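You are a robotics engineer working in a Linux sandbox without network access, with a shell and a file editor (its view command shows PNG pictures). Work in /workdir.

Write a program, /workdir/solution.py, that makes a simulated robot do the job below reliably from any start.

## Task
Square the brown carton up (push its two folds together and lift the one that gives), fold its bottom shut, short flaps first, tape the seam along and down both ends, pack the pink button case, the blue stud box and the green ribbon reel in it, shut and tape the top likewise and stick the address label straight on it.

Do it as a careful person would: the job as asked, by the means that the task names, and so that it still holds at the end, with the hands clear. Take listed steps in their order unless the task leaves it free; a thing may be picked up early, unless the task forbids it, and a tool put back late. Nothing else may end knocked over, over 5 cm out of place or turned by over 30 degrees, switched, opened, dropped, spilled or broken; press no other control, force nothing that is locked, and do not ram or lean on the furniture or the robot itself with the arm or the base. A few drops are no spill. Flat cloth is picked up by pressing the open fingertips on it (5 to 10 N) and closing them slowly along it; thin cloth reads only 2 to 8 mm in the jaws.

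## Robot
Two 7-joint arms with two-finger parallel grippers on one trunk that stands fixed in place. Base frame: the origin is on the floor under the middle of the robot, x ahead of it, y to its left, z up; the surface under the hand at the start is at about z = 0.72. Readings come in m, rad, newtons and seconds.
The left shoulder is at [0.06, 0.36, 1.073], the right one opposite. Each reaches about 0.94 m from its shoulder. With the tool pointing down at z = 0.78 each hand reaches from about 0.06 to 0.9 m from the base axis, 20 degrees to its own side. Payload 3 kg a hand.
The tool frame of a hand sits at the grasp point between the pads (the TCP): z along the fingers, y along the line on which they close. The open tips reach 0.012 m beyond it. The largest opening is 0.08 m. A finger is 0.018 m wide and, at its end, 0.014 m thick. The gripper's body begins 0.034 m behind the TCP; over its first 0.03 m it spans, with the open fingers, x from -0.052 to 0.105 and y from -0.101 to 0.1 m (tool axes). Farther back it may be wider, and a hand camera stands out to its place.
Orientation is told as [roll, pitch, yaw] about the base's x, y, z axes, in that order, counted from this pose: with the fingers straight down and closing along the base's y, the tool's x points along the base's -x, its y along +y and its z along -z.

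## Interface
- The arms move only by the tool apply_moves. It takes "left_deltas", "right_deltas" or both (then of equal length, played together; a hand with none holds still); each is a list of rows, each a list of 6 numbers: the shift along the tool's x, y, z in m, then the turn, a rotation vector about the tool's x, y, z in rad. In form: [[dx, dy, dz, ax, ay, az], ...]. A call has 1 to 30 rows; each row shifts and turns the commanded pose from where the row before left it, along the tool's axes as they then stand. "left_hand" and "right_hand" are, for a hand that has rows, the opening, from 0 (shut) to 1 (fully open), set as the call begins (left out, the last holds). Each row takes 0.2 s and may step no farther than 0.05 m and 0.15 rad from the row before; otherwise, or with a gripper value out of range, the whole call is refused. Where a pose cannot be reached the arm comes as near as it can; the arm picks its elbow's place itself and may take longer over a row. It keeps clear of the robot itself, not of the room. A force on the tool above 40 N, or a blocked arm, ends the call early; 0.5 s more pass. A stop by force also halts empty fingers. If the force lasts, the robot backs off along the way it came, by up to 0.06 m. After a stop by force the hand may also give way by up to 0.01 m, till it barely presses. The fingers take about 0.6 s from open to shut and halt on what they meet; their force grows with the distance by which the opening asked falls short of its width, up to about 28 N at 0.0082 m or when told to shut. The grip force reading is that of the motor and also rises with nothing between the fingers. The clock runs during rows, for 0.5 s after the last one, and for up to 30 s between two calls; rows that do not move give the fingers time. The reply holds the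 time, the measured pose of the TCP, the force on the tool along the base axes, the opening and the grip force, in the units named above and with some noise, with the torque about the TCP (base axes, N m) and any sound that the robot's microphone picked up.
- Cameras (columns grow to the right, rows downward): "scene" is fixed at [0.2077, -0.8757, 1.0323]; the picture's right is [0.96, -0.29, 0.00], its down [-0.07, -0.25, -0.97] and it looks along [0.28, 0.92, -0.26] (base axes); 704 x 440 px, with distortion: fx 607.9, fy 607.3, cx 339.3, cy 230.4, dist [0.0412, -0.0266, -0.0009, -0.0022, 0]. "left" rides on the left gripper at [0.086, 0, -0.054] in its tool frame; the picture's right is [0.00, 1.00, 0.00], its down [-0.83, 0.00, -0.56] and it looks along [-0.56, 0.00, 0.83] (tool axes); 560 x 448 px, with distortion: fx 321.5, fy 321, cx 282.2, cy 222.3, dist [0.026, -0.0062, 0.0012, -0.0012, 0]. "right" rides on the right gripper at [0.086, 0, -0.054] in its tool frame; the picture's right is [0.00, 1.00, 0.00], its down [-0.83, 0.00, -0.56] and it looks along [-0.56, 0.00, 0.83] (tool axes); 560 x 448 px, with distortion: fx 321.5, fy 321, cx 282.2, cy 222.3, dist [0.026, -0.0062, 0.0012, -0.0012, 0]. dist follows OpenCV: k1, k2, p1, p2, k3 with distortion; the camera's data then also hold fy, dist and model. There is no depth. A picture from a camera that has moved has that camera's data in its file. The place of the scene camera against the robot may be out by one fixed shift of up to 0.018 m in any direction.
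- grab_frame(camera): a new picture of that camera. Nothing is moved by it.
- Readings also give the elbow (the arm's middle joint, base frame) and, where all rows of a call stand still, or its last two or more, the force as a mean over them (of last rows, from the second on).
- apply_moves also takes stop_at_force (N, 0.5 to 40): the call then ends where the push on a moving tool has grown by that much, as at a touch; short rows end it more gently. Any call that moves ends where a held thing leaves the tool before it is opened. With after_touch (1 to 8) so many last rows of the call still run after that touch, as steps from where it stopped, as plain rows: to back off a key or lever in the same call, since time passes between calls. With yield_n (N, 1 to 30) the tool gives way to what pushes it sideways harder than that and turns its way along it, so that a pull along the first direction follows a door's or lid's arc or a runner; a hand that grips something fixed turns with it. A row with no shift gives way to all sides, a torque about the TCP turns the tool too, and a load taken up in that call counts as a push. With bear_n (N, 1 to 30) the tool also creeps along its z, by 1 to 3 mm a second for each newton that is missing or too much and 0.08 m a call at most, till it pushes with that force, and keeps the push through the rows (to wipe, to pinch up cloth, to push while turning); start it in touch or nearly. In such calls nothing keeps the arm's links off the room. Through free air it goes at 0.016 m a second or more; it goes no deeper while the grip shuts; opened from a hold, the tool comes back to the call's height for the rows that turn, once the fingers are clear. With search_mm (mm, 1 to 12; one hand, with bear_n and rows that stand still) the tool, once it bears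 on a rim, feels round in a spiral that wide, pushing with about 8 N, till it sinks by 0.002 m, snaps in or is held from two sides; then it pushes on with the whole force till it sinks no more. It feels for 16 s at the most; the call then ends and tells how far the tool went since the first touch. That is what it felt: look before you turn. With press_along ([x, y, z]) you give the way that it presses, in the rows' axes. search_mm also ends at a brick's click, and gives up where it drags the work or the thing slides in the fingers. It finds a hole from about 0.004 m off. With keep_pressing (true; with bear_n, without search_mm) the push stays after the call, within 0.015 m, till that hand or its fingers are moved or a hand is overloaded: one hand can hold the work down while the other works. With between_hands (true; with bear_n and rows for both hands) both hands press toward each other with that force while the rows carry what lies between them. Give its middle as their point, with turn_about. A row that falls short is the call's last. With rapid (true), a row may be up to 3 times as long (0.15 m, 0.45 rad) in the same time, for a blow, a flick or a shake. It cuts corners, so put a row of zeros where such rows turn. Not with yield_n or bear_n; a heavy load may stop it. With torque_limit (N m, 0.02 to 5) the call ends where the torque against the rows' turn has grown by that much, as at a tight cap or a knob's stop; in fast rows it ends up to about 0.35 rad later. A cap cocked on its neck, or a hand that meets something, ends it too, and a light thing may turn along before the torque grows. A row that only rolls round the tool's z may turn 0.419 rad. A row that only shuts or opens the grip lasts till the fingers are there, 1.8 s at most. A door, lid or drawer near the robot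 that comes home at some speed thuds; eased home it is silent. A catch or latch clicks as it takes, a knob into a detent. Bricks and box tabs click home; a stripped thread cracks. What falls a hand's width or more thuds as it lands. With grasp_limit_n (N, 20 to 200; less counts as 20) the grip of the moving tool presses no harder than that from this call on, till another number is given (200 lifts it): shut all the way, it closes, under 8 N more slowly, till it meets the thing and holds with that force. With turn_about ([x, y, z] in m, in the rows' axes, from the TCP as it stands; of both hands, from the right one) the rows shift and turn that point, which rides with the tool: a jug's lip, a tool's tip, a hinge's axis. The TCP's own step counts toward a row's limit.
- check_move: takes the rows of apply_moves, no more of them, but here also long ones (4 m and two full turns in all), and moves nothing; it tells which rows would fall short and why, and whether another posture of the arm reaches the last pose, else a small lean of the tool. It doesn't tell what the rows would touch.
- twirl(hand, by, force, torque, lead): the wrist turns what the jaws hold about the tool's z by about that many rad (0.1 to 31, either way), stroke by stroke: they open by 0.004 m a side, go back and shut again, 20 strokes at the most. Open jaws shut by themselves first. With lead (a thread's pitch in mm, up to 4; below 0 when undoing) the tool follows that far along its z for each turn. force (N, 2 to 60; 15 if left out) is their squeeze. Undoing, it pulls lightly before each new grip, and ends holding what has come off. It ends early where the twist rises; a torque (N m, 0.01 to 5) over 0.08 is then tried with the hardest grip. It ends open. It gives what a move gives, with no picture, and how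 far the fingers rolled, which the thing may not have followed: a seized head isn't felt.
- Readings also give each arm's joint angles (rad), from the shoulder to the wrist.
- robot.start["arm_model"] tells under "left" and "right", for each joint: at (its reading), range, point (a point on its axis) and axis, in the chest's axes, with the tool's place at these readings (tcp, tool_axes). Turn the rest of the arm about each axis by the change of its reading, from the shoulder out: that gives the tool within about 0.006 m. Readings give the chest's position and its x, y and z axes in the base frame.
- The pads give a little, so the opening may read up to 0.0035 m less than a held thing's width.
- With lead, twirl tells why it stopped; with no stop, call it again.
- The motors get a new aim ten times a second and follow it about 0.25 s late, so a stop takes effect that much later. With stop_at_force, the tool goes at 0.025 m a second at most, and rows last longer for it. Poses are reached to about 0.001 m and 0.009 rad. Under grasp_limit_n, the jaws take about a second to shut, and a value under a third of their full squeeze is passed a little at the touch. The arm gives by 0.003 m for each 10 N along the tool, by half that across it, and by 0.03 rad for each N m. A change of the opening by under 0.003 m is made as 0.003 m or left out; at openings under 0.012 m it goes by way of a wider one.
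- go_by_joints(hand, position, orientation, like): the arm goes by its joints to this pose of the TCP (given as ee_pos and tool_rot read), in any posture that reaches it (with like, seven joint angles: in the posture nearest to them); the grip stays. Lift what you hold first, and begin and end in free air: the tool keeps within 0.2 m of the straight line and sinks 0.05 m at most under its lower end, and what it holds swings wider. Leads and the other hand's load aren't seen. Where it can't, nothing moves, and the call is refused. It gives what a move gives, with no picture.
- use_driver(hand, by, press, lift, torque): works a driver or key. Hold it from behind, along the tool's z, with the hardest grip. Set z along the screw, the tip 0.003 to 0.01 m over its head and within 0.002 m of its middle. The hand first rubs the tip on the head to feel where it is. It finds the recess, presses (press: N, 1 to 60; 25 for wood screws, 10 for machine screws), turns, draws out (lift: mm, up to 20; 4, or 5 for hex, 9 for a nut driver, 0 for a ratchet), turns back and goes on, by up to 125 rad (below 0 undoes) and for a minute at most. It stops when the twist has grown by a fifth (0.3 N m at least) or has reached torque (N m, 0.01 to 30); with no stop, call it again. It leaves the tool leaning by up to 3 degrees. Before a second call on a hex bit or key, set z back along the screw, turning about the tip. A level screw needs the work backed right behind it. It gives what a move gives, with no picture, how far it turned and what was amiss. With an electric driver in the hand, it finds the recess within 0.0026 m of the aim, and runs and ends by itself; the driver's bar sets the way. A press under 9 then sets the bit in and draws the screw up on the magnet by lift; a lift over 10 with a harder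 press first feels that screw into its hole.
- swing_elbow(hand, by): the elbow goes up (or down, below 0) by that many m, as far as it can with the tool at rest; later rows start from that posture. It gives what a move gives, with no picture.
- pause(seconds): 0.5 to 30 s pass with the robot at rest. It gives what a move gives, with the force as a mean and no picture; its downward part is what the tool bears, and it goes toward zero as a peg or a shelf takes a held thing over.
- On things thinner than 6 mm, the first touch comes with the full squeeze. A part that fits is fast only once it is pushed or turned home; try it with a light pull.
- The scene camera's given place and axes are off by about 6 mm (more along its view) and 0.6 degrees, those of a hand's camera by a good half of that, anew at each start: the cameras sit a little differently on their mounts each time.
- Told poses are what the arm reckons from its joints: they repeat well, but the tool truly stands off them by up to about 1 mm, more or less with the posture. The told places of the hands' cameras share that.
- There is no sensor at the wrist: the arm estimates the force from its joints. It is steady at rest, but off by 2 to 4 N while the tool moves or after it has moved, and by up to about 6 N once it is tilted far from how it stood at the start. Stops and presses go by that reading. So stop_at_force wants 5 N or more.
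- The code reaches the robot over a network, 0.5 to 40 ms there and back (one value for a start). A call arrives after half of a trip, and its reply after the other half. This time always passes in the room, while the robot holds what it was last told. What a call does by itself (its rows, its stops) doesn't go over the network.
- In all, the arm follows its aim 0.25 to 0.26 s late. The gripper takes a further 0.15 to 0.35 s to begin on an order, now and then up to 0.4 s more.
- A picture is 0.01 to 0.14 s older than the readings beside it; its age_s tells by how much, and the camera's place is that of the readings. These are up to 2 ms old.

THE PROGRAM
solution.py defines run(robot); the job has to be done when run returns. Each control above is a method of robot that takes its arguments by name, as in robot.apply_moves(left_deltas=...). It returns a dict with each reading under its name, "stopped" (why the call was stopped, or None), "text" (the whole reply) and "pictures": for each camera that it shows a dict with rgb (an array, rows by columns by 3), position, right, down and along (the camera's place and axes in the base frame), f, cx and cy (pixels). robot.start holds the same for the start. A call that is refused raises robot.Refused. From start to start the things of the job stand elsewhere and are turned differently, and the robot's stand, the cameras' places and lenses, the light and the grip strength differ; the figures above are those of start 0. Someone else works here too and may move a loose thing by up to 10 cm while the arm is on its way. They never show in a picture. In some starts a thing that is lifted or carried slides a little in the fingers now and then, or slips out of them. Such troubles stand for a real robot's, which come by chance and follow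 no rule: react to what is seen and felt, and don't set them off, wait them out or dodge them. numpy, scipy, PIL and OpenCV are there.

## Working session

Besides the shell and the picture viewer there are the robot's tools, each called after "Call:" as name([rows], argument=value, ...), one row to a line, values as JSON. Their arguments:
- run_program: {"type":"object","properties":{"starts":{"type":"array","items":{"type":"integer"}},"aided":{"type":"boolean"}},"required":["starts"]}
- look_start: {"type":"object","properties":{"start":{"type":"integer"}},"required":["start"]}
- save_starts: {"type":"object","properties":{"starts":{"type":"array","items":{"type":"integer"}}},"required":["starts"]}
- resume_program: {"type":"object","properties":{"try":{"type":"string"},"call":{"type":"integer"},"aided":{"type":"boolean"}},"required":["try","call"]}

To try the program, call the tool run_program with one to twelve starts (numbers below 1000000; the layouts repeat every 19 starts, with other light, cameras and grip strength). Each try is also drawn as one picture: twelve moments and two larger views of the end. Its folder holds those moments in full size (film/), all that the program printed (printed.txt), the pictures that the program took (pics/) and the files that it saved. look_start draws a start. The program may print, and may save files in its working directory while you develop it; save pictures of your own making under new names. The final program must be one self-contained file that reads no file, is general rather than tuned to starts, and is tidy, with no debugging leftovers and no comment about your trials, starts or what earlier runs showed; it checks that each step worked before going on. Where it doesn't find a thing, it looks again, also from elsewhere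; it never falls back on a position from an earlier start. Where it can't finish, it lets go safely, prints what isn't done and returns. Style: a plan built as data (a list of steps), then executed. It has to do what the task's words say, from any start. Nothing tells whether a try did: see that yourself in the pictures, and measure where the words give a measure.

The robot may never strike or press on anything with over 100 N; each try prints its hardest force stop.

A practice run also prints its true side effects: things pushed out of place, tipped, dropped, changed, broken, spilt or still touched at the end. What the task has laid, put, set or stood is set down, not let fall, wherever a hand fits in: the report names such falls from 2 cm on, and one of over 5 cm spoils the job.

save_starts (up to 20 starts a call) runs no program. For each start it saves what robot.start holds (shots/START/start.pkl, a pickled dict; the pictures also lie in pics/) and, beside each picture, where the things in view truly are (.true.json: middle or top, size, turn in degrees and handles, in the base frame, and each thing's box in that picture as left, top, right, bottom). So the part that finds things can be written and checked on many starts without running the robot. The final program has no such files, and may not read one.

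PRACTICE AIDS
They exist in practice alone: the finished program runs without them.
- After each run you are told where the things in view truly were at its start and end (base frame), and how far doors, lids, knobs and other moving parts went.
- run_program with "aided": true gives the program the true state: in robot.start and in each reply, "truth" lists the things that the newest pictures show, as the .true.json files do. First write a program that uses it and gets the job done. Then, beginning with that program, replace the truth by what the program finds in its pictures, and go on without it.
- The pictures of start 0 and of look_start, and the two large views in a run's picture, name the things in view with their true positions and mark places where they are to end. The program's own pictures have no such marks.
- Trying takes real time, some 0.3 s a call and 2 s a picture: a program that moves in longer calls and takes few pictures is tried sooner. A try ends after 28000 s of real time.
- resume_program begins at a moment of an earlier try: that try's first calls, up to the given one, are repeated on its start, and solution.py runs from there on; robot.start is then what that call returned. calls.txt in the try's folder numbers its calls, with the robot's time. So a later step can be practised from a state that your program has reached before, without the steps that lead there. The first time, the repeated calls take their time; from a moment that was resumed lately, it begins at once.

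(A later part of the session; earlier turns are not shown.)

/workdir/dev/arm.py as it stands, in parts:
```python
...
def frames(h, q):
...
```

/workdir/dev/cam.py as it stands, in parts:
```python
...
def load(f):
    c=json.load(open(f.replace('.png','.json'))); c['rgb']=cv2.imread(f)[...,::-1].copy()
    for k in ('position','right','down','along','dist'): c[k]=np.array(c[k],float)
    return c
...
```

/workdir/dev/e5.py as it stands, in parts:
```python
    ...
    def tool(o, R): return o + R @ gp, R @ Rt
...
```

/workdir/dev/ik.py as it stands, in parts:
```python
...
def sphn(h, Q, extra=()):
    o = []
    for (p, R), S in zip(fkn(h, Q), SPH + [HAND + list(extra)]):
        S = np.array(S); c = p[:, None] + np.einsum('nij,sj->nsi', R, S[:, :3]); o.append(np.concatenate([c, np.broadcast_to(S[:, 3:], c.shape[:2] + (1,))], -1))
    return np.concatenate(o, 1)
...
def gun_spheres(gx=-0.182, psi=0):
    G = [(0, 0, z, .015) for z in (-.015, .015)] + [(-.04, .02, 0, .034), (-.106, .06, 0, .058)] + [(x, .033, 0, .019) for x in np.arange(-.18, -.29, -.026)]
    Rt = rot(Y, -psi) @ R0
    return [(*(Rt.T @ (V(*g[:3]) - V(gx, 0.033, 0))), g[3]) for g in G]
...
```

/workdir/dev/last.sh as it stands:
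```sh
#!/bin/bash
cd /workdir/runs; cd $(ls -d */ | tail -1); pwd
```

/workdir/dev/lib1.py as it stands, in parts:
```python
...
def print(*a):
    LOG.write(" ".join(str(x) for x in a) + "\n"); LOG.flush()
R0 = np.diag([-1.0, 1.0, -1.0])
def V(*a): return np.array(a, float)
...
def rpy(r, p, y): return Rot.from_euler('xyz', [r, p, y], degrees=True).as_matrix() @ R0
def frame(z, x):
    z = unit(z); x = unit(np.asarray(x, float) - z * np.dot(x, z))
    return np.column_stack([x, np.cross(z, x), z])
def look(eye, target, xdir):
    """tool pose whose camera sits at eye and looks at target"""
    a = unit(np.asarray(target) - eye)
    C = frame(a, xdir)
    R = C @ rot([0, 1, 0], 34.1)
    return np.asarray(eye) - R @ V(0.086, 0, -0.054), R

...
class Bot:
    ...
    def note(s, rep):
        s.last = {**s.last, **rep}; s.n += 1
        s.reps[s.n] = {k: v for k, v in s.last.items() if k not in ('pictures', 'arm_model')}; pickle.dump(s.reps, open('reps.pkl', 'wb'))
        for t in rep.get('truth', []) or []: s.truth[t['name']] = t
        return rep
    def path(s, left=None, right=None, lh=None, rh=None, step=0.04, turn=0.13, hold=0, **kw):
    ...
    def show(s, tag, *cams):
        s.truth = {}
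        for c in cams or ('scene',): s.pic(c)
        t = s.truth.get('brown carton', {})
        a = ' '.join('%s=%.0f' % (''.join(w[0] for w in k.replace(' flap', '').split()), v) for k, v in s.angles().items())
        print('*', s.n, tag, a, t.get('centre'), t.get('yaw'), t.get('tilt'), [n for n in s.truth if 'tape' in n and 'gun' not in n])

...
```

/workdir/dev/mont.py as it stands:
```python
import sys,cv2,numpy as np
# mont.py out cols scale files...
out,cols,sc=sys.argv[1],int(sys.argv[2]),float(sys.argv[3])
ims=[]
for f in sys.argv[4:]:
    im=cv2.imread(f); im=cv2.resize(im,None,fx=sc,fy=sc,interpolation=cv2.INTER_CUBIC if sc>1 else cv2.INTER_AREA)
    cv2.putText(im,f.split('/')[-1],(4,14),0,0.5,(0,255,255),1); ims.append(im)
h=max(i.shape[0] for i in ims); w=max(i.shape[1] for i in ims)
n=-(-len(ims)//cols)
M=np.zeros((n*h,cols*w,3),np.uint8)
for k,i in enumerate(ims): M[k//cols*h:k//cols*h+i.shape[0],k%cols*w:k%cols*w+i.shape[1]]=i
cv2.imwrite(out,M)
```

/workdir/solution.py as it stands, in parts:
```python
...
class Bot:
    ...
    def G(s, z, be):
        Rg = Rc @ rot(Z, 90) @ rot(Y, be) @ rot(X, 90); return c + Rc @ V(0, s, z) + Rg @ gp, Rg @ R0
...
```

Call:
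resume_program(try="045_start8", call=179, aided=true)

```text
start 8: the program ran to its end; ended at 472 s after 20 calls; force stops 0; side effects: carton back bottom is still touched; carton front bottom is still touched; tape gun is still touched; picture: runs/049_start8/film.png
truly, at the start (base frame, m): brown carton middle [0.363, -0.041, 0.722], turned -88.0 degrees; pink button case middle [0.306, 0.15, 0.735], turned 86.0 degrees; brown carton inside top [0.321, -0.042, 0.793], turned -88.0 degrees; blue stud box middle [0.434, 0.137, 0.736], turned -11.0 degrees; green ribbon reel middle [0.577, -0.101, 0.734], turned -7.0 degrees; address label middle [0.553, 0.198, 0.795], turned -106.0 degrees; label feeder middle [0.578, 0.191, 0.757], turned -106.0 degrees; brown carton back top flap middle [0.452, -0.177, 0.731], turned to 0.0 degrees (shut 90.0, open 0.0); leaflet middle [0.743, -0.11, 0.853], turned -90.0 degrees; brown carton back wall middle [0.368, -0.181, 0.731], turned to 178.0 degrees (shut 90.0, open 0.0); brown carton front top flap middle [0.447, -0.038, 0.722], turned to 0.0 degrees (shut 90.0, open 0.0); brown carton left top flap middle [0.441, -0.003, 0.728], turned to 0.0 degrees (shut 90.0, open 0.0); red tape gun middle [0.467, -0.401, 0.749], turned 3.0 degrees; brown carton left wall middle [0.362, -0.006, 0.728], turned to 2.0 degrees (shut 90.0, open 0.0); brown carton back bottom flap middle [0.285, -0.184, 0.731], turned to 0.0 degrees (shut 90.0, open 0.0); brown carton front bottom flap middle [0.279, -0.044, 0.722], turned to 0.0 degrees (shut 90.0, open 0.0)
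truly, at the end (base frame, m): brown carton middle [0.358, -0.101, 0.839], turned -86.0 degrees; pink button case middle [0.301, 0.167, 0.735], turned 93.0 degrees; brown carton inside top [0.429, -0.096, 0.881], turned -86.0 degrees; blue stud box middle [0.436, 0.146, 0.736], turned -21.0 degrees; green ribbon reel middle [0.577, -0.101, 0.734], turned -7.0 degrees; address label middle [0.553, 0.206, 0.795], turned -110.0 degrees; brown carton left bottom flap middle [0.423, -0.028, 0.879], turned to 95.9 degrees (shut 90.0, open 0.0); brown carton left wall middle [0.422, 0.007, 0.839], turned to 87.3 degrees (shut 90.0, open 0.0); red tape gun middle [0.438, -0.237, 0.987], turned 91.0 degrees; brown carton front bottom flap middle [0.393, -0.099, 0.887], turned to 90.5 degrees (shut 90.0, open 0.0); brown carton back bottom flap middle [0.466, -0.1, 0.887], turned to 90.6 degrees (shut 90.0, open 0.0); brown carton back wall middle [0.501, -0.098, 0.839], turned to 92.7 degrees (shut 90.0, open 0.0); brown carton left top flap middle [0.422, 0.007, 0.759], turned to -0.0 degrees (shut 90.0, open 0.0); brown carton right bottom flap middle [0.436, -0.171, 0.879], turned to 97.4 degrees (shut 90.0, open 0.0); brown carton front top flap middle [0.358, -0.101, 0.755], turned to 1.2 degrees (shut 90.0, open 0.0); brown carton back top flap middle [0.501, -0.098, 0.755], turned to 1.2 degrees (shut 90.0, open 0.0)
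truly, parts that move: brown carton back top flap turns from 90 (shut) to 0 (open) degrees: 0 at the start, 0 to 1.4 on the way, 1.2 at the end; brown carton back wall turns from 90 (shut) to 0 (open) degrees: 178 at the start, 92.7 to 178 on the way, 92.7 at the end; brown carton front top flap turns from 90 (shut) to 0 (open) degrees: 0 at the start, 0 to 1.7 on the way, 1.2 at the end; brown carton left top flap turns from 90 (shut) to 0 (open) degrees: 0 at the start, 0 to 0 on the way, -0 at the end; brown carton left wall turns from 90 (shut) to 0 (open) degrees: 2 at the start, 2 to 87.3 on the way, 87.3 at the end; brown carton back bottom flap turns from 90 (shut) to 0 (open) degrees: 0 at the start, 0 to 90.6 on the way, 90.6 at the end; brown carton front bottom flap turns from 90 (shut) to 0 (open) degrees: 0 at the start, 0 to 90.5 on the way, 90.5 at the end; brown carton left bottom flap turns from 90 (shut) to 0 (open) degrees: 95.9 at the start, 95.9 to 95.9 on the way, 95.9 at the end
```

```bash
cd /workdir; cat $(bash dev/last.sh)/log.txt; python3 dev/mont.py /tmp/o.png 3 0.7 $(ls $(bash dev/last.sh)/pics/*left.png | tail -9)
```

```text
  [180] l p=0.423 -0.016 0.945 e=-0.6 0.3 0.9 0.4d F=0.8 -2.8 0.6 g=0.08
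  [181] l p=0.425 -0.015 0.904 e=1.0 1.1 5.7 0.4d F=3.2 -4.9 14.5 g=0.0788
* 183 held bb=89 bt=1 bw=93 fb=89 ft=1 lb=96 lt=-0 lw=87 rb=97 [0.357, -0.102, 0.839] -86.0 90 []
  [184] r p=0.434 -0.184 1.081 e=0.2 1.4 0.2 0.5d F=2.4 8.6 -3.2 g=0.0218
    [ 1.9 -0.6 13.8] [0.16, -0.41, 0.6] []
* 185 over bb=90 bt=1 bw=93 fb=90 ft=1 lb=96 lt=-0 lw=87 rb=97 [0.357, -0.102, 0.839] -86.0 90 []
  TEXT ['heard: rip']
  [186] r p=0.434 -0.185 1.051 e=-0.0 0.5 1.1 0.9d F=2.2 8.8 3.0 g=0.0218
    [ 3.3 -3.  12.6] [0.4, -0.67, 0.54] ['heard: rip']
* 187 press bb=90 bt=1 bw=93 fb=90 ft=2 lb=96 lt=-0 lw=87 rb=97 [0.357, -0.102, 0.839] -86.0 90 []
  TEXT ['heard: rip, rip']
  [188] r p=0.438 -0.235 1.051 e=0.7 1.0 0.8 1.1d F=3.7 10.2 2.1 g=0.0218
    [ 3.  -3.1 12.7] [0.75, -0.5, 0.77] ['heard: rip, rip']
* 189 drag bb=90 bt=1 bw=93 fb=90 ft=2 lb=96 lt=-0 lw=87 rb=97 [0.356, -0.102, 0.839] -86.0 90 []
  TEXT ['heard: rip, rip, rip, rip']
  [190] r p=0.444 -0.338 1.029 e=0.1 0.7 0.2 0.8d F=3.4 9.1 1.9 g=0.0218
    [ 3.3 -2.9 12.4] [0.88, -0.25, 0.73] ['heard: rip, rip, rip, rip']
* 191 end bb=90 bt=1 bw=93 fb=90 ft=2 lb=96 lt=-0 lw=87 rb=97 [0.356, -0.102, 0.839] -86.0 90 []
  TEXT ['heard: rip']
  [192] r p=0.444 -0.348 0.968 e=-0.0 -0.6 -2.0 1.3d F=1.0 6.5 -2.0 g=0.0218
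    [ 3.  -2.2 13.2] [-0.36, -0.58, 0.77] ['heard: rip']
* 193 down bb=90 bt=1 bw=93 fb=90 ft=1 lb=96 lt=-0 lw=87 rb=97 [0.357, -0.102, 0.839] -86.0 90 []
  [194] r p=0.443 -0.323 0.990 e=0.4 0.3 -1.0 1.3d F=2.9 5.6 -3.6 g=0.0218
    [ 3.4 -2.2 13.5] [-0.33, -0.57, 0.59] []
* 195 45 bb=90 bt=1 bw=93 fb=90 ft=1 lb=96 lt=-0 lw=87 rb=97 [0.357, -0.102, 0.839] -86.0 90 []
  TEXT ['heard: snap']
  [196] r p=0.441 -0.295 1.006 e=-0.1 -0.5 -1.3 1.5d F=2.1 3.9 -1.4 g=0.0222
    [ 4.4 -1.9 12.7] [-0.6, -0.79, 0.6] ['heard: snap']
* 197 55 bb=90 bt=1 bw=93 fb=90 ft=1 lb=96 lt=-0 lw=87 rb=97 [0.357, -0.102, 0.839] -86.0 90 []
  [198] r p=0.439 -0.267 1.020 e=-0.1 -2.2 1.8 1.4d F=3.6 -2.8 10.3 g=0.023
    [ 4.8 -1.  12.4] [-0.48, -0.71, 0.66] []
* 199 65 bb=91 bt=1 bw=93 fb=90 ft=1 lb=96 lt=-0 lw=87 rb=97 [0.358, -0.101, 0.839] -86.0 90 []
```

View /tmp/o.png

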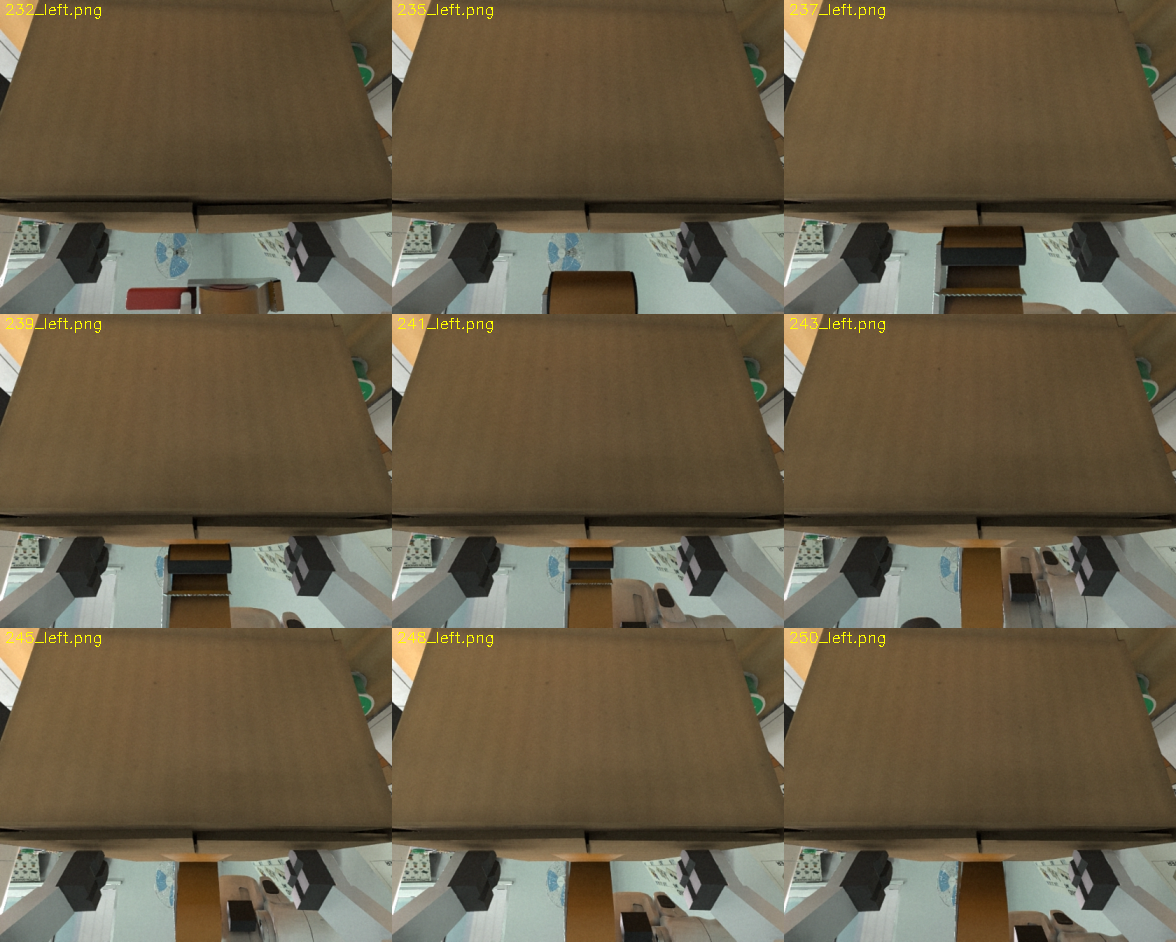

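```bash
cd /workdir/dev; cat > e20.py <<'EOF'
def run(robot):
    b = Bot(robot, (49, 197)); b.quiet = False
    p, R = b.cmd['right']; b.path(right=[(p + V(0, -0.03, 0), R), (p + V(0.03, -0.15, 0.15), R)], step=0.01)
    p, R = b.cmd['left']; b.path(left=[(p + V(0, 0, 0.06), R)], step=0.01, hold=5); b.show('free', 'left', 'scene')
    b.path(left=[look(V(0.43, -0.05, 1.15), V(0.43, -0.12, 0.88), Y)]); b.show('above', 'left')
    b.note(robot.pause(seconds=30)); b.show('later', 'left')
    b.path(left=[look(V(0.33, -0.3, 1.05), V(0.43, -0.2, 0.88), -X)]); b.show('end', 'left')
    print(list(b.truth))
EOF
cat lib1.py e20.py > ../solution.py
```

```text
(no output)
```

Call:
resume_program(try="049_start8", call=197, aided=true)

```text
start 8: the program ran to its end; ended at 513 s after 10 calls; force stops 1, the hardest at 40 N; side effects: tape gun is still touched; picture: runs/050_start8/film.png
truly, at the start (base frame, m): brown carton middle [0.363, -0.041, 0.722], turned -88.0 degrees; pink button case middle [0.306, 0.15, 0.735], turned 86.0 degrees; brown carton inside top [0.321, -0.042, 0.793], turned -88.0 degrees; blue stud box middle [0.434, 0.137, 0.736], turned -11.0 degrees; green ribbon reel middle [0.577, -0.101, 0.734], turned -7.0 degrees; address label middle [0.553, 0.198, 0.795], turned -106.0 degrees; label feeder middle [0.578, 0.191, 0.757], turned -106.0 degrees; brown carton back top flap middle [0.452, -0.177, 0.731], turned to 0.0 degrees (shut 90.0, open 0.0); leaflet middle [0.743, -0.11, 0.853], turned -90.0 degrees; brown carton back wall middle [0.368, -0.181, 0.731], turned to 178.0 degrees (shut 90.0, open 0.0); brown carton front top flap middle [0.447, -0.038, 0.722], turned to 0.0 degrees (shut 90.0, open 0.0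); brown carton left top flap middle [0.441, -0.003, 0.728], turned to 0.0 degrees (shut 90.0, open 0.0); red tape gun middle [0.467, -0.401, 0.749], turned 3.0 degrees; brown carton left wall middle [0.362, -0.006, 0.728], turned to 2.0 degrees (shut 90.0, open 0.0); brown carton back bottom flap middle [0.285, -0.184, 0.731], turned to 0.0 degrees (shut 90.0, open 0.0); brown carton front bottom flap middle [0.279, -0.044, 0.722], turned to 0.0 degrees (shut 90.0, open 0.0)
truly, at the end (base frame, m): brown carton middle [0.357, -0.101, 0.839], turned -86.0 degrees; pink button case middle [0.301, 0.167, 0.735], turned 93.0 degrees; brown carton inside top [0.429, -0.097, 0.881], turned -86.0 degrees; blue stud box middle [0.436, 0.146, 0.736], turned -21.0 degrees; green ribbon reel middle [0.577, -0.101, 0.734], turned -7.0 degrees; address label middle [0.553, 0.206, 0.795], turned -110.0 degrees; red tape gun middle [0.467, -0.388, 1.098], turned 88.0 degrees; brown carton right bottom flap middle [0.436, -0.171, 0.879], turned to 97.4 degrees (shut 90.0, open 0.0); brown carton right wall middle [0.437, -0.206, 0.839], turned to 87.3 degrees (shut 90.0, open 0.0); brown carton front bottom flap middle [0.393, -0.099, 0.887], turned to 90.5 degrees (shut 90.0, open 0.0); brown carton back bottom flap middle [0.465, -0.101, 0.887], turned to 90.5 degrees (shut 90.0, open 0.0); brown carton back wall middle [0.501, -0.098, 0.839], turned to 92.7 degrees (shut 90.0, open 0.0); brown carton left bottom flap middle [0.423, -0.029, 0.88], turned to 95.9 degrees (shut 90.0, open 0.0); brown carton right top flap middle [0.436, -0.206, 0.759], turned to -0.0 degrees (shut 90.0, open 0.0); brown carton left wall middle [0.422, 0.007, 0.839], turned to 87.3 degrees (shut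 90.0, open 0.0); brown carton front top flap middle [0.358, -0.101, 0.755], turned to 1.1 degrees (shut 90.0, open 0.0)
truly, parts that move: brown carton back top flap turns from 90 (shut) to 0 (open) degrees: 0 at the start, 0 to 1.4 on the way, 1.2 at the end; brown carton back wall turns from 90 (shut) to 0 (open) degrees: 178 at the start, 92.7 to 178 on the way, 92.7 at the end; brown carton front top flap turns from 90 (shut) to 0 (open) degrees: 0 at the start, 0 to 1.7 on the way, 1.1 at the end; brown carton left top flap turns from 90 (shut) to 0 (open) degrees: 0 at the start, 0 to 0 on the way, -0 at the end; brown carton left wall turns from 90 (shut) to 0 (open) degrees: 2 at the start, 2 to 87.3 on the way, 87.3 at the end; brown carton back bottom flap turns from 90 (shut) to 0 (open) degrees: 0 at the start, 0 to 90.5 on the way, 90.5 at the end; brown carton front bottom flap turns from 90 (shut) to 0 (open) degrees: 0 at the start, 0 to 90.5 on the way, 90.5 at the end; brown carton left bottom flap turns from 90 (shut) to 0 (open) degrees: 95.9 at the start, 95.9 to 95.9 on the way, 95.9 at the end
```

```bash
cd /workdir; cat $(bash dev/last.sh)/log.txt; python3 dev/mont.py /tmp/o.png 2 1 $(ls $(bash dev/last.sh)/pics/*.png | tail -4)
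```

```text
  STOP 198 stopped in row 22 (right hand): the force on the tool passed its limit at 40 N (the readin
  [198] r p=0.466 -0.423 1.128 e=0.0 0.0 0.0 0.0d F=2.5 9.8 -2.9 g=0.0222
  TEXT ['hardest press of base, trunk or arm so far: 32 N']
  [199] l p=0.425 -0.015 0.964 e=0.9 1.3 5.0 0.4d F=-0.2 -2.2 -1.4 g=0.08
* 201 free bb=90 bt=1 bw=93 fb=90 ft=1 lb=96 lt=-0 lw=87 rb=97 rw=87 [0.357, -0.101, 0.839] -86.0 90 []
  TEXT ['hardest press of base, trunk or arm so far: 32 N']
  [202] l p=0.431 -0.112 1.075 e=1.3 1.3 5.1 0.4d F=1.5 -2.4 -1.3 g=0.08
* 203 above bb=90 bt=1 bw=93 fb=90 ft=1 lb=96 lw=87 rb=97 rw=87 [0.357, -0.101, 0.839] -86.0 90 []
* 205 later bb=90 bt=1 bw=93 fb=90 ft=1 lb=96 lw=87 rb=97 rw=87 [0.357, -0.101, 0.839] -86.0 90 []
  TEXT ['left hand out of reach, approached as far as the arm can: row 10 (row 10: the arm is stretched; short by 0.006 m and 0.052 rad)', 'hardest press of base, trunk or arm so far: 32 N']
  [206] l p=0.418 -0.230 1.019 e=0.0 0.0 0.0 0.0d F=-2.0 11.3 -2.1 g=0.08
* 207 end bb=90 bw=93 fb=90 ft=1 lb=96 lw=87 rb=97 rt=-0 rw=87 [0.357, -0.101, 0.839] -86.0 90 []
['brown carton', 'pink button case', 'brown carton inside', 'blue stud box', 'green ribbon reel', 'address label', 'red tape gun', 'brown carton right bottom flap', 'brown carton right wall', 'brown carton front bottom flap', 'brown carton back bottom flap', 'brown carton back wall', 'brown carton left bottom flap', 'brown carton right top flap', 'brown carton left wall', 'brown carton front top flap']
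```

View /tmp/o.png

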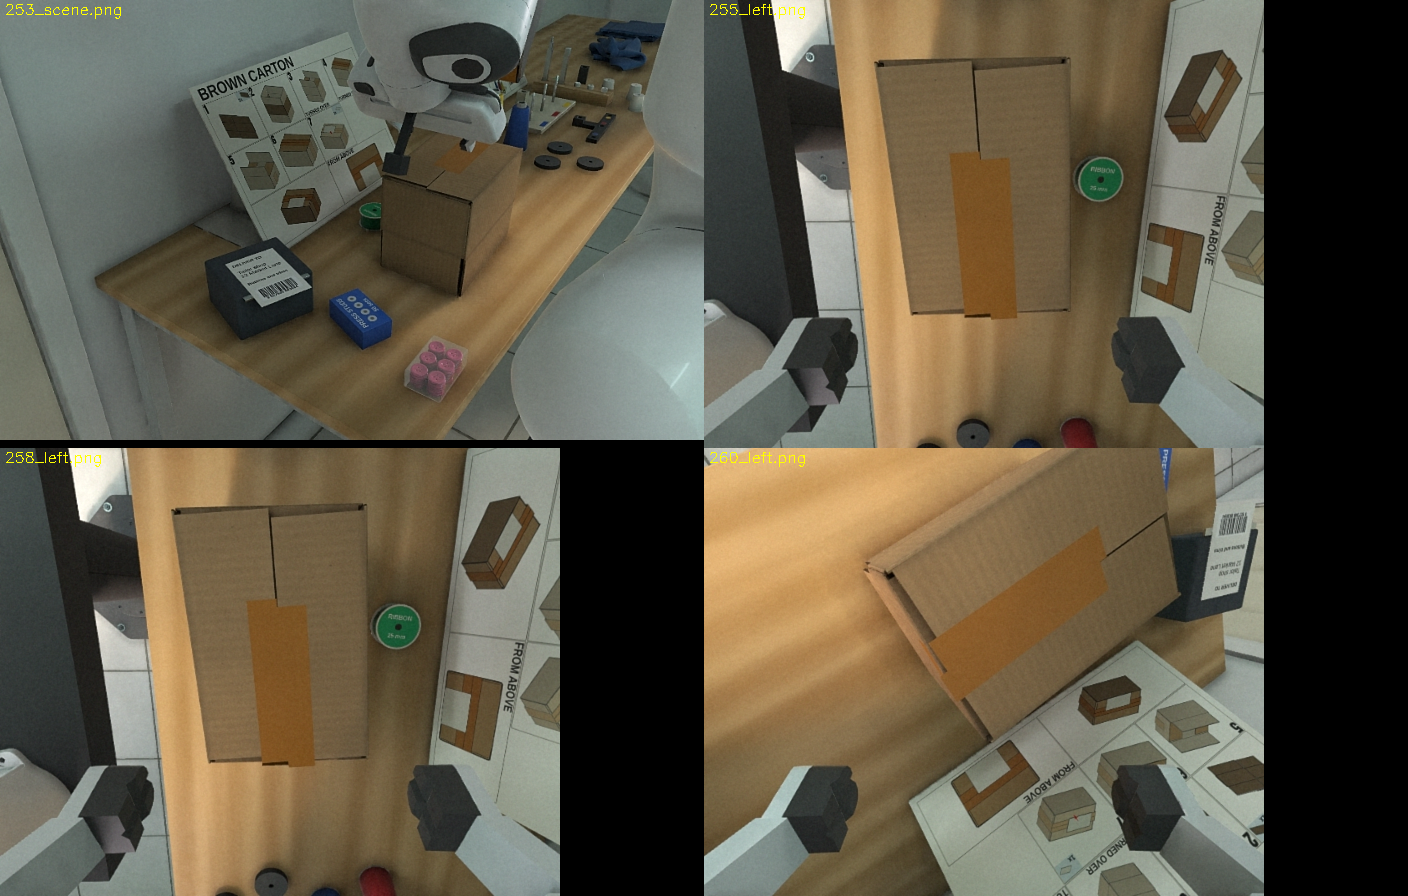

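```bash
cd /workdir/dev; cat > k5.py <<'EOF'
from ik import *
import pickle
r = pickle.load(open('/workdir/runs/050_start8/reps.pkl', 'rb'))[198]; print(r['stopped'], r['right_joint angles'])
S=sphn('right', np.array(r['right_joint angles']), gun_spheres())[0]; G=S[-9:]; A=S[:29]
D=np.linalg.norm(A[:,None,:3]-G[None,:,:3],axis=-1)-A[:,None,3]-G[None,:,3]
i,j=np.unravel_index(D.argmin(),D.shape); print(i,j,A[i],G[j],D.min())
EOF
python3 k5.py
cat > e21.py <<'EOF'
def run(robot):
    b = Bot(robot); b.quiet = True
    rng = np.random.default_rng(1); out = []
    def step(h, p, R, n):
        q0 = b.last[h + '_joint angles']; c0 = b.cmd[h]
        b.path(**{h: [(p, R)]}); out.append((h, q0, c0, (p, R), b.last[h + '_joint angles'], b.last['text']))
    for h, sg in (('left', 1), ('right', -1)):
        for k in range(14):
            p = V(rng.uniform(0.38, 0.58), sg * rng.uniform(0.05, 0.45), rng.uniform(0.98, 1.12)); R = rpy(rng.uniform(-40, 40), rng.uniform(-30, 40), -sg * rng.uniform(-30, 100))
            p0, Q0 = b.cmd[h]; rv = Rot.from_matrix(Q0.T @ R).as_rotvec(); n = 1 if k % 2 else 5
            for j in range(1, n + 1): step(h, p0 + (p - p0) * j / n, Q0 @ Rot.from_rotvec(rv * j / n).as_matrix(), 1)
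            if k % 4 == 0:
                q0 = b.last[h + '_joint angles']; b.path(**{h: [b.cmd[h]]}, hold=9); print('still', q0, b.last[h + '_joint angles'])
        step(h, V(0.45, sg * 0.4, 1.05), R0, 1)
        for by in (-0.05, -0.05, 0.1):
            b.note(robot.swing_elbow(hand=h, by=by)); print('swing', by, b.last[h + '_joint angles'], b.last[h + '_elbow'])
            b.path(**{h: [b.cmd[h]]}, hold=5); step(h, V(0.5, sg * 0.3, 1.05), R0, 1); step(h, V(0.45, sg * 0.4, 1.05), R0, 1); print('   after', b.last[h + '_joint angles'])
    pickle.dump(out, open('steps.pkl', 'wb'))
EOF
cat lib1.py e21.py > ../solution.py
```

```text
stopped in row 22 (right hand): the force on the tool passed its limit at 40 N (the readings are from after the stop); the commanded pose is now the measured one [-0.922, 0.965, 1.19, 1.44, -0.052, 2.786, 0.208]
22 8 [ 0.472 -0.543  1.24   0.056] [ 0.468 -0.481  1.211  0.019] -0.006867230843278439
```

Call:
run_program(starts=[8])

```text
start 8: the program ran to its end; ended at 161 s after 118 calls; force stops 0; side effects: none; picture: runs/051_start8/film.png
truly, at the start (base frame, m): brown carton middle [0.363, -0.041, 0.722], turned -88.0 degrees; pink button case middle [0.306, 0.15, 0.735], turned 86.0 degrees; brown carton inside top [0.321, -0.042, 0.793], turned -88.0 degrees; blue stud box middle [0.434, 0.137, 0.736], turned -11.0 degrees; green ribbon reel middle [0.577, -0.101, 0.734], turned -7.0 degrees; address label middle [0.553, 0.198, 0.795], turned -106.0 degrees; label feeder middle [0.578, 0.191, 0.757], turned -106.0 degrees; brown carton back top flap middle [0.452, -0.177, 0.731], turned to 0.0 degrees (shut 90.0, open 0.0); leaflet middle [0.743, -0.11, 0.853], turned -90.0 degrees; brown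 carton back wall middle [0.368, -0.181, 0.731], turned to 178.0 degrees (shut 90.0, open 0.0); brown carton front top flap middle [0.447, -0.038, 0.722], turned to 0.0 degrees (shut 90.0, open 0.0); brown carton left top flap middle [0.441, -0.003, 0.728], turned to 0.0 degrees (shut 90.0, open 0.0); red tape gun middle [0.467, -0.401, 0.749], turned 3.0 degrees; brown carton left wall middle [0.362, -0.006, 0.728], turned to 2.0 degrees (shut 90.0, open 0.0); brown carton back bottom flap middle [0.285, -0.184, 0.731], turned to 0.0 degrees (shut 90.0, open 0.0); brown carton front bottom flap middle [0.279, -0.044, 0.722], turned to 0.0 degrees (shut 90.0, open 0.0)
truly, at the end (base frame, m): brown carton middle [0.363, -0.041, 0.722], turned -88.0 degrees; pink button case middle [0.306, 0.15, 0.735], turned 86.0 degrees; brown carton inside top [0.321, -0.042, 0.793], turned -88.0 degrees; blue stud box middle [0.434, 0.137, 0.736], turned -11.0 degrees; green ribbon reel middle [0.577, -0.101, 0.734], turned -7.0 degrees; address label middle [0.553, 0.198, 0.795], turned -106.0 degrees; red tape gun middle [0.467, -0.401, 0.749], turned 3.0 degrees; blue thread cone middle [0.502, -0.56, 0.774], turned -90.0 degrees; red thread cone middle [0.582, -0.518, 0.774], turned -90.0 degrees; rubber pad middle [0.412, -0.522, 0.724], turned -90.0 degrees; yellow thread cone middle [0.582, -0.603, 0.774], turned -90.0 degrees; brown carton right top flap middle [0.45, -0.213, 0.724], turned to -0.0 degrees (shut 90.0, open 0.0); brown carton right wall middle [0.37, -0.216, 0.724], turned to 2.0 degrees (shut 90.0, open 0.0); label feeder middle [0.578, 0.191, 0.757], turned -106.0 degrees; rubber pad middle [0.337, -0.57, 0.724], turned -90.0 degrees; brown carton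 back top flap middle [0.452, -0.177, 0.731], turned to 0.0 degrees (shut 90.0, open 0.0)
truly, parts that move: brown carton back top flap turns from 90 (shut) to 0 (open) degrees: 0 at the start, 0 to 0 on the way, 0 at the end; brown carton back wall turns from 90 (shut) to 0 (open) degrees: 178 at the start, 178 to 178 on the way, 178 at the end; brown carton front top flap turns from 90 (shut) to 0 (open) degrees: 0 at the start, 0 to 0 on the way, 0 at the end; brown carton left top flap turns from 90 (shut) to 0 (open) degrees: 0 at the start, 0 to 0 on the way, 0 at the end; brown carton left wall turns from 90 (shut) to 0 (open) degrees: 2 at the start, 2 to 2 on the way, 2 at the end; brown carton back bottom flap turns from 90 (shut) to 0 (open) degrees: 0 at the start, 0 to 0 on the way, 0 at the end; brown carton front bottom flap turns from 90 (shut) to 0 (open) degrees: 0 at the start, 0 to 0 on the way, 0 at the end; brown carton left bottom flap turns from 90 (shut) to 0 (open) degrees: 0 at the start, 0 to 0 on the way, 0 at the end
```

```bash
cd /workdir; cat $(bash dev/last.sh)/log.txt
```

```text
still [-0.108, -0.368, 0.007, 2.759, -1.049, 0.536, 0.377] [-0.106, -0.367, 0.007, 2.758, -1.044, 0.538, 0.374]
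still [0.206, 0.134, -0.276, 1.911, 0.286, 1.487, -1.88] [0.208, 0.133, -0.276, 1.913, 0.284, 1.485, -1.878]
still [0.195, -0.939, -0.36, 2.965, -0.166, 0.63, -1.215] [0.194, -0.937, -0.356, 2.964, -0.168, 0.632, -1.211]
  TEXT ['left hand out of reach, approached as far as the arm can: row 9 (row 9: the arm would meet the other arm; short by 0.017 m and 0.07 rad)']
still [0.211, 0.407, 0.099, 1.52, -0.063, 1.941, -1.141] [0.211, 0.407, 0.098, 1.52, -0.063, 1.943, -1.14]
swing -0.05 [0.869, -0.724, -0.888, 2.552, -0.593, 1.175, 0.382] [-0.0009, 0.5321, 1.3441]
   after [0.881, -0.73, -0.895, 2.55, -0.599, 1.178, 0.391]
swing -0.05 [1.091, -0.944, -1.033, 2.522, -0.798, 1.335, 0.553] [0.0159, 0.598, 1.293]
   after [1.089, -0.942, -1.033, 2.524, -0.796, 1.333, 0.552]
swing 0.1 [0.305, -0.487, -0.387, 2.583, -0.208, 1.028, 0.07] [-0.007, 0.4141, 1.3881]
   after [0.286, -0.487, -0.37, 2.587, -0.197, 1.023, 0.058]
still [0.452, 0.12, 0.23, 1.862, -0.475, 1.363, 0.654] [0.452, 0.12, 0.23, 1.862, -0.473, 1.361, 0.654]
still [0.382, -0.028, -0.028, 2.414, -0.969, 0.293, 0.084] [0.382, -0.028, -0.03, 2.414, -0.963, 0.291, 0.08]
still [0.435, 0.131, -0.391, 1.826, -0.119, 1.571, -1.464] [0.435, 0.131, -0.391, 1.826, -0.12, 1.569, -1.461]
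still [0.855, -0.145, -0.51, 2.334, 0.086, 1.388, -1.37] [0.855, -0.145, -0.51, 2.334, 0.087, 1.389, -1.368]
swing -0.05 [0.894, -0.744, -0.908, 2.55, -0.613, 1.182, 0.393] [0.0001, -0.538, 1.3399]
   after [0.897, -0.752, -0.911, 2.553, -0.62, 1.183, 0.396]
swing -0.05 [1.101, -0.965, -1.04, 2.524, -0.813, 1.346, 0.557] [0.017, -0.603, 1.287]
   after [1.1, -0.97, -1.04, 2.524, -0.817, 1.346, 0.557]
swing 0.1 [0.449, -0.52, -0.524, 2.58, -0.29, 1.042, 0.127] [-0.0079, -0.4381, 1.383]
   after [0.421, -0.511, -0.496, 2.58, -0.272, 1.037, 0.117]
```

```bash
cd /workdir/dev; cat > k6.py <<'EOF'
from ik import *
import pickle
D=pickle.load(open('/workdir/runs/051_start8/steps.pkl','rb'))
def jac(h,q):
    F=frames(h,q); p,R=F[-1]; sg=1 if h=='right' else -1
    A=np.array([f[1][:,2] for f in F[:7]])*V(sg,1,sg,-1,sg,-1,sg)[:,None]; P=np.array([f[0] for f in F[:7]])
    return p,R,np.vstack([np.cross(A,p-P).T,A.T])
def track(h,q,c0,c1,W=np.ones(7)):
    q=np.array(q,float); rv=Rot.from_matrix(c0[1].T@c1[1]).as_rotvec(); n=int(max(np.linalg.norm(c1[0]-c0[0])/0.02,np.linalg.norm(rv)/0.07))+1
    for k in range(1,n+1):
        p=c0[0]+(c1[0]-c0[0])*k/n; R=c0[1]@Rot.from_rotvec(rv*k/n).as_matrix()
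        for it in range(3):
            c,C,J=jac(h,q); e=np.r_[p-c,Rot.from_matrix(R@C.T).as_rotvec()]
            q+=W*(J.T@np.linalg.solve((J*W)@J.T+1e-6*np.eye(6),e))
    return q
for h,q0,c0,c1,q1,t in D:
    if 'reach' in t: continue
    q=track(h,q0,c0,c1); d=np.array(q1)-q
    if abs(d).max()>0.02: print(h[0],np.round(q0,2),np.round(np.array(q1)-q0,2),np.round(d,2))
print(len(D))
EOF
python3 k6.py
```

```text
l [ 0.34 -0.17  0.12  2.18 -0.06  1.2  -0.7 ] [ 0.02 -0.17 -0.09  0.21 -0.02 -0.16 -0.07] [ 0.05  0.   -0.04  0.   -0.02  0.    0.01]
r [ 0.33 -0.21 -0.07  2.31 -0.21  1.15 -0.04] [ 0.01 -0.09 -0.12  0.07 -0.06 -0.04 -0.04] [ 0.06 -0.   -0.06 -0.   -0.01  0.01  0.01]
r [ 0.44  0.13 -0.39  1.83 -0.12  1.57 -1.46] [-0.03 -0.33  0.23  0.76 -0.2  -1.03  2.19] [ 0.03  0.   -0.03  0.   -0.01 -0.    0.  ]
r [ 0.46 -0.32 -0.59  2.51  0.25  1.   -0.04] [ 0.27  0.52 -0.07 -0.51  0.41  0.36 -1.41] [ 0.04  0.01 -0.04 -0.01  0.01  0.01 -0.01]
r [ 0.86 -0.14 -0.51  2.33  0.09  1.39 -1.37] [-0.22 -0.33 -0.07  0.28 -0.44 -0.7   0.08] [ 0.02 -0.   -0.02 -0.   -0.01  0.    0.01]
r [ 0.64 -0.48 -0.58  2.62 -0.35  0.69 -1.29] [-0.4   0.    0.26 -0.03  0.18  0.33  1.32] [-0.02  0.    0.02  0.    0.01 -0.   -0.01]
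98
```

```bash
mkdir -p /workdir/src; cd /workdir/src; cat > a_math.py <<'EOF'
import math
from collections import namedtuple

import cv2
import numpy as np
from scipy.optimize import least_squares
from scipy.spatial.transform import Rotation

# ---------------------------------------------------------------- poses (4 x 4, metres and degrees)

X, Y, Z = np.eye(3)
HANDS = ("left", "right")
SIDE = {"left": 1, "right": -1}
OTHER = {"left": "right", "right": "left"}


def vec(*values):
    return np.array(values, float)


def sin(degrees):
    return math.sin(math.radians(degrees))


def cos(degrees):
    return math.cos(math.radians(degrees))


def pose(position, axes):
    result = np.eye(4)
    result[:3, :3], result[:3, 3] = axes, position
    return result


def shift(x=0.0, y=0.0, z=0.0):
    return pose((x, y, z), np.eye(3))


def turn(axis, degrees):
    return pose(0, Rotation.from_rotvec(axis * math.radians(degrees)).as_matrix())


def place(x, y, z, yaw):
    return shift(x, y, z) @ turn(Z, yaw)


def yaw_of(frame):
    return math.degrees(math.atan2(frame[1, 0], frame[0, 0]))


def carry(frame, points):
    return np.asarray(points, float) @ frame[:3, :3].T + frame[:3, 3]


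def difference(start, end):
    """Shift and rotation vector that lead from one pose to another, in the first one's axes."""
    step = np.linalg.inv(start) @ end
    return np.r_[step[:3, 3], Rotation.from_matrix(step[:3, :3]).as_rotvec()]


def subdivide(starts, paths, step, angle):
    """Cuts the paths of one or both hands into equally many small steps."""
    result = {hand: [] for hand in paths}
    last = dict(starts)
    for index in range(max(len(path) for path in paths.values())):
        goals = {hand: path[min(index, len(path) - 1)] for hand, path in paths.items()}
        deltas = {hand: difference(last[hand], goals[hand]) for hand in paths}
        count = max(max(np.linalg.norm(d[:3]) / step, np.linalg.norm(d[3:]) / angle) for d in deltas.values())
        count = max(1, math.ceil(count - 1e-6))
        for hand, delta in deltas.items():
            for part in np.arange(1, count + 1) / count:
                result[hand].append(last[hand] @ pose(delta[:3] * part, Rotation.from_rotvec(delta[3:] * part).as_matrix()))
        last = goals
    return result


DOWN = turn(Y, 180)
TIP = 0.012
FINGER_HALF_WIDTH = 0.009
FINGER_THICKNESS = 0.015
FULL_GAP = 0.08


def fingertip(x=0.0, y=0.0):
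    """Leads from a point of the fingertips' end plane to the TCP."""
    return shift(-x, -y, -TIP)
EOF
cat > b_arm.py <<'EOF'


# ---------------------------------------------------------------- model of the arms

LINKS = [(0, 0, 0), (0, 0, -1), (0, 0.316, 1), (0.0825, 0, 1), (-0.0825, 0.384, -1), (0, 0, 1), (0.088, 0, 1)]
FLANGE_TO_TCP = 0.207
JOINT_LOW = vec(-2.862, -1.728, -2.862, 0.105, -2.862, -0.576, -3.648)
JOINT_HIGH = vec(2.862, 1.728, 2.862, 3.037, 2.862, 3.124, 2.077)
LINK_BALLS = [np.array(balls) for balls in (
    [(0, -.07, 0, .06), (0, -.02, 0, .06), (0, 0, -.12, .06), (0, 0, -.18, .062), (0, 0, -.26, .08)],
    [(0, 0, .02, .06), (0, 0, .07, .06), (0, -.07, .03, .055), (0, -.12, 0, .058), (0, -.17, 0, .058)],
    [(0, 0, -.06, .055), (0, 0, -.1, .058), (.04, .03, -.035, .055), (.0825, .06, 0, .053), (.0825, .02, 0, .053)],
    [(0, 0, .02, .053), (0, 0, .06, .053), (-.04, .035, .03, .055), (-.0825, .105, 0, .058), (-.0825, .06, 0, .055)],
    [(0, 0, -.22, .056), (0, .04, -.18, .05), (0, 0, -.17, .055), (0, .05, -.13, .052), (0, .065, -.09, .05),
     (0, .075, -.05, .05), (0, .045, 0, .05), (0, .08, 0, .052)],
    [(0, 0, 0, .05), (.045, .015, 0, .05), (.088, .038, 0, .05), (.088, -.01, 0, .05)],
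    [(0, 0, .075, .046), (.035, .035, .082, .028), (.048, .048, .085, .022)])]
BASE_BALLS, UPPER_ARM_BALLS, FOREARM_BALLS, ARM_BALLS = 5, 15, 26, 35
HAND_BALLS = np.array(
    [(0, y, -.054, .021) for y in np.linspace(-.083, .083, 7)] + [(0, y, -.08, .03) for y in np.linspace(-.072, .072, 5)]
    + [(-.037, y, z, .017) for y in (-.004, .004) for z in (-.06, -.075)]
    + [(x, y, z, .015) for x, z in ((.083, -.07), (.101, -.058)) for y in (-.01, .01)] + [(.055, 0, -.095, .016)])
NOTHING = np.zeros((0, 4))


def joint_signs(hand):
    mirror = -SIDE[hand]
    return vec(mirror, 1, mirror, -1, mirror, -1, mirror), vec(0, 0, 0, 0, 0, math.pi, mirror * math.pi / 4)


def shoulder(hand):
    return vec(0.06, 0.36 * SIDE[hand], 1.073)


def hand_mount(hand):
    return turn(Z, 180 + 45 * SIDE[hand])[:3, :3]


def link_step(index, angles):
    length, offset, twist = LINKS[index]
    tilt = np.array([[1, 0, 0], [0, 0, -twist], [0, twist, 0]]) if twist else np.eye(3)
    spin = np.zeros((len(angles), 3, 3))
    spin[:, 0, 0] = spin[:, 1, 1] = np.cos(angles)
    spin[:, 1, 0] = np.sin(angles)
    spin[:, 0, 1], spin[:, 2, 2] = -spin[:, 1, 0], 1
    return X * length + tilt[:, 2] * offset, tilt @ spin


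def link_frames(hand, joints):
    """Origins and axes of the seven links and the tool, for rows of joint angles."""
    signs, zero = joint_signs(hand)
    angles = np.atleast_2d(joints) * signs + zero
    origin, axes, frames = shoulder(hand)[None], np.eye(3)[None], []
    for index in range(7):
        offset, rotation = link_step(index, angles[:, index])
        origin, axes = origin + axes @ offset + np.zeros((len(angles), 1)), axes @ rotation
        frames.append((origin, axes))
    return frames + [(origin + axes[:, :, 2] * FLANGE_TO_TCP, axes @ hand_mount(hand))]


def tool_pose(hand, joints):
    origin, axes = link_frames(hand, joints)[-1]
    return pose(origin[0], axes[0])


def finger_balls(gap):
    return np.array([(0, side * (gap / 2 + y), z, radius) for side in (-1, 1)
                     for y, z, radius in ((.007, .003, .009), (.014, -.02, .013))])


def placed_balls(origins, axes, balls):
    centres = origins[:, None] + np.einsum("nij,bj->nbi", axes, balls[:, :3])
    return np.concatenate([centres, np.broadcast_to(balls[:, 3:], centres.shape[:2] + (1,))], -1)


def arm_balls(hand, joints, extra=NOTHING):
    """Balls that enclose the arm, the hand and whatever extra rides with the tool."""
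    groups = LINK_BALLS + [np.vstack([HAND_BALLS, extra])]
    return np.concatenate([placed_balls(*frame, balls) for frame, balls in zip(link_frames(hand, joints), groups)], 1)


def ball_gap(first, second):
    distances = np.linalg.norm(first[..., :, None, :3] - second[..., None, :, :3], axis=-1)
    return (distances - first[..., :, None, 3] - second[..., None, :, 3]).min((-1, -2))


def own_gap(balls):
    """How far the wrist, the hand and its load stay from their own arm."""
    gap = ball_gap(balls[..., ARM_BALLS:, :], balls[..., :UPPER_ARM_BALLS, :])
    gap = np.minimum(gap, ball_gap(balls[..., FOREARM_BALLS:ARM_BALLS, :], balls[..., :BASE_BALLS, :]))
    load = balls[..., ARM_BALLS + len(HAND_BALLS):, :]
    return np.minimum(gap, ball_gap(load, balls[..., :FOREARM_BALLS + 2, :])) if load.shape[-2] else gap


def joint_margin(joints):
    return np.minimum(joints - JOINT_LOW, JOINT_HIGH - joints).min(-1)


def postures(hand, target, margin=0.2, count=120):
    """All joint angles that reach a pose, sampled along the last joint."""
    signs, zero = joint_signs(hand)
    last = np.linspace(JOINT_LOW[6] + margin, JOINT_HIGH[6] - margin, count) * signs[6] + zero[6]
    offset, rotation = link_step(6, last)
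    axes6 = target[:3, :3] @ hand_mount(hand).T @ rotation.transpose(0, 2, 1)
    back = shoulder(hand) - (target[:3, 3] - FLANGE_TO_TCP * target[:3, 2] - axes6 @ offset)
    upper, fore, knee = LINKS[2][1], LINKS[4][1], LINKS[3][0]
    a, b = math.hypot(upper, knee), math.hypot(fore, knee)
    found = []
    with np.errstate(invalid="ignore"):
        elbow = np.arccos((a * a + b * b - (back ** 2).sum(1)) / (2 * a * b))
        elbow += math.atan2(upper, knee) + math.atan2(fore, knee) - 2 * math.pi
        across = np.sign(knee - knee * np.cos(elbow) - upper * np.sin(elbow))
        along = knee * np.sin(elbow) - upper * np.cos(elbow) - fore
        back6 = np.einsum("nji,nj->ni", axes6, back)
        rise = np.arcsin(along / np.hypot(back6[:, 0], back6[:, 1]))
        for bend in (rise, math.pi - rise):
            bend = (bend - np.arctan2(back6[:, 1], back6[:, 0]) + 1) % (2 * math.pi) - 1
            axes5 = axes6 @ link_step(5, bend)[1].transpose(0, 2, 1)
            back5 = np.einsum("nji,nj->ni", axes5, back)
            twist = np.arctan2(-back5[:, 1] * across, back5[:, 0] * across)
            axes3 = axes5 @ link_step(4, twist)[1].transpose(0, 2, 1) @ link_step(3, elbow)[1].transpose(0, 2, 1)
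            for s in (1, -1):
                found.append(np.stack([np.arctan2(s * axes3[:, 1, 2], s * axes3[:, 0, 2]), s * np.arccos(axes3[:, 2, 2]),
                                       np.arctan2(s * axes3[:, 2, 1], -s * axes3[:, 2, 0]), elbow, twist, bend, last], 1))
    joints = (np.vstack(found) - zero) * signs
    return joints[joint_margin(joints) > margin]


def follow(hand, joints, path):
    """Joint angles along a path of small steps, by least joint motion as the arm does it; NaN once it is lost."""
    joints, signs, result = np.array(np.atleast_2d(joints), float), joint_signs(hand)[0], []
    lost = np.zeros(len(joints), bool)
    for target in path:
        for _ in range(2):
            frames = link_frames(hand, joints)
            tcp, axes = frames[-1]
            spins = np.stack([frame[1][:, :, 2] for frame in frames[:7]], 1) * signs[:, None]
            levers = tcp[:, None] - np.stack([frame[0] for frame in frames[:7]], 1)
            columns = np.concatenate([np.cross(spins, levers), spins], -1)
            error = np.c_[target[:3, 3] - tcp, np.cross(axes.transpose(0, 2, 1), target[:3, :3].T).sum(1) / 2]
            normal = columns.transpose(0, 2, 1) @ columns + 1e-5 * np.eye(6)
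            change = (columns @ np.linalg.solve(normal, error[..., None]))[..., 0]
            lost |= np.abs(change).max(1) > 0.5
            joints = joints + np.clip(change, -0.5, 0.5)
        lost |= np.linalg.norm(error, axis=1) > 0.02
        result.append(np.where(lost[:, None], np.nan, joints))
    return np.stack(result, 1)
EOF
cat > t1.py <<'EOF'
exec(open('/workdir/src/a_math.py').read()+open('/workdir/src/b_arm.py').read())
import time
q=vec(0.682, 0.724, 0.576, 1.613, -1.04, 1.525, -0.672); T=tool_pose('left',q); print(T.round(3))
Q=postures('left',T); print(len(Q), max(abs(tool_pose('left',k)-T).max() for k in Q))
t=time.time(); P=subdivide({'left':T},{'left':[shift(0,0.2,0.1)@T@turn(Z,40)]},0.02,0.08)['left']; F=follow('left',Q,P); print(F.shape,time.time()-t, np.isnan(F[:,-1,0]).sum())
print(abs(tool_pose('left',F[0,-1])-P[-1]).max())
t=time.time(); B=arm_balls('left',F.reshape(-1,7)); print(B.shape, own_gap(B).min(), time.time()-t, sum(len(b) for b in LINK_BALLS))
EOF
python3 t1.py
```

```text
[[ 0.466  0.749  0.471  0.431]
 [ 0.528 -0.663  0.531 -0.147]
 [ 0.71   0.001 -0.704  0.904]
 [ 0.     0.     0.     1.   ]]
44 6.661338147750939e-16
(44, 12, 7) 0.00698089599609375 0
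5.100482950437524e-07
(528, 56, 4) 0.22139408504698455 0.017656564712524414 35
```

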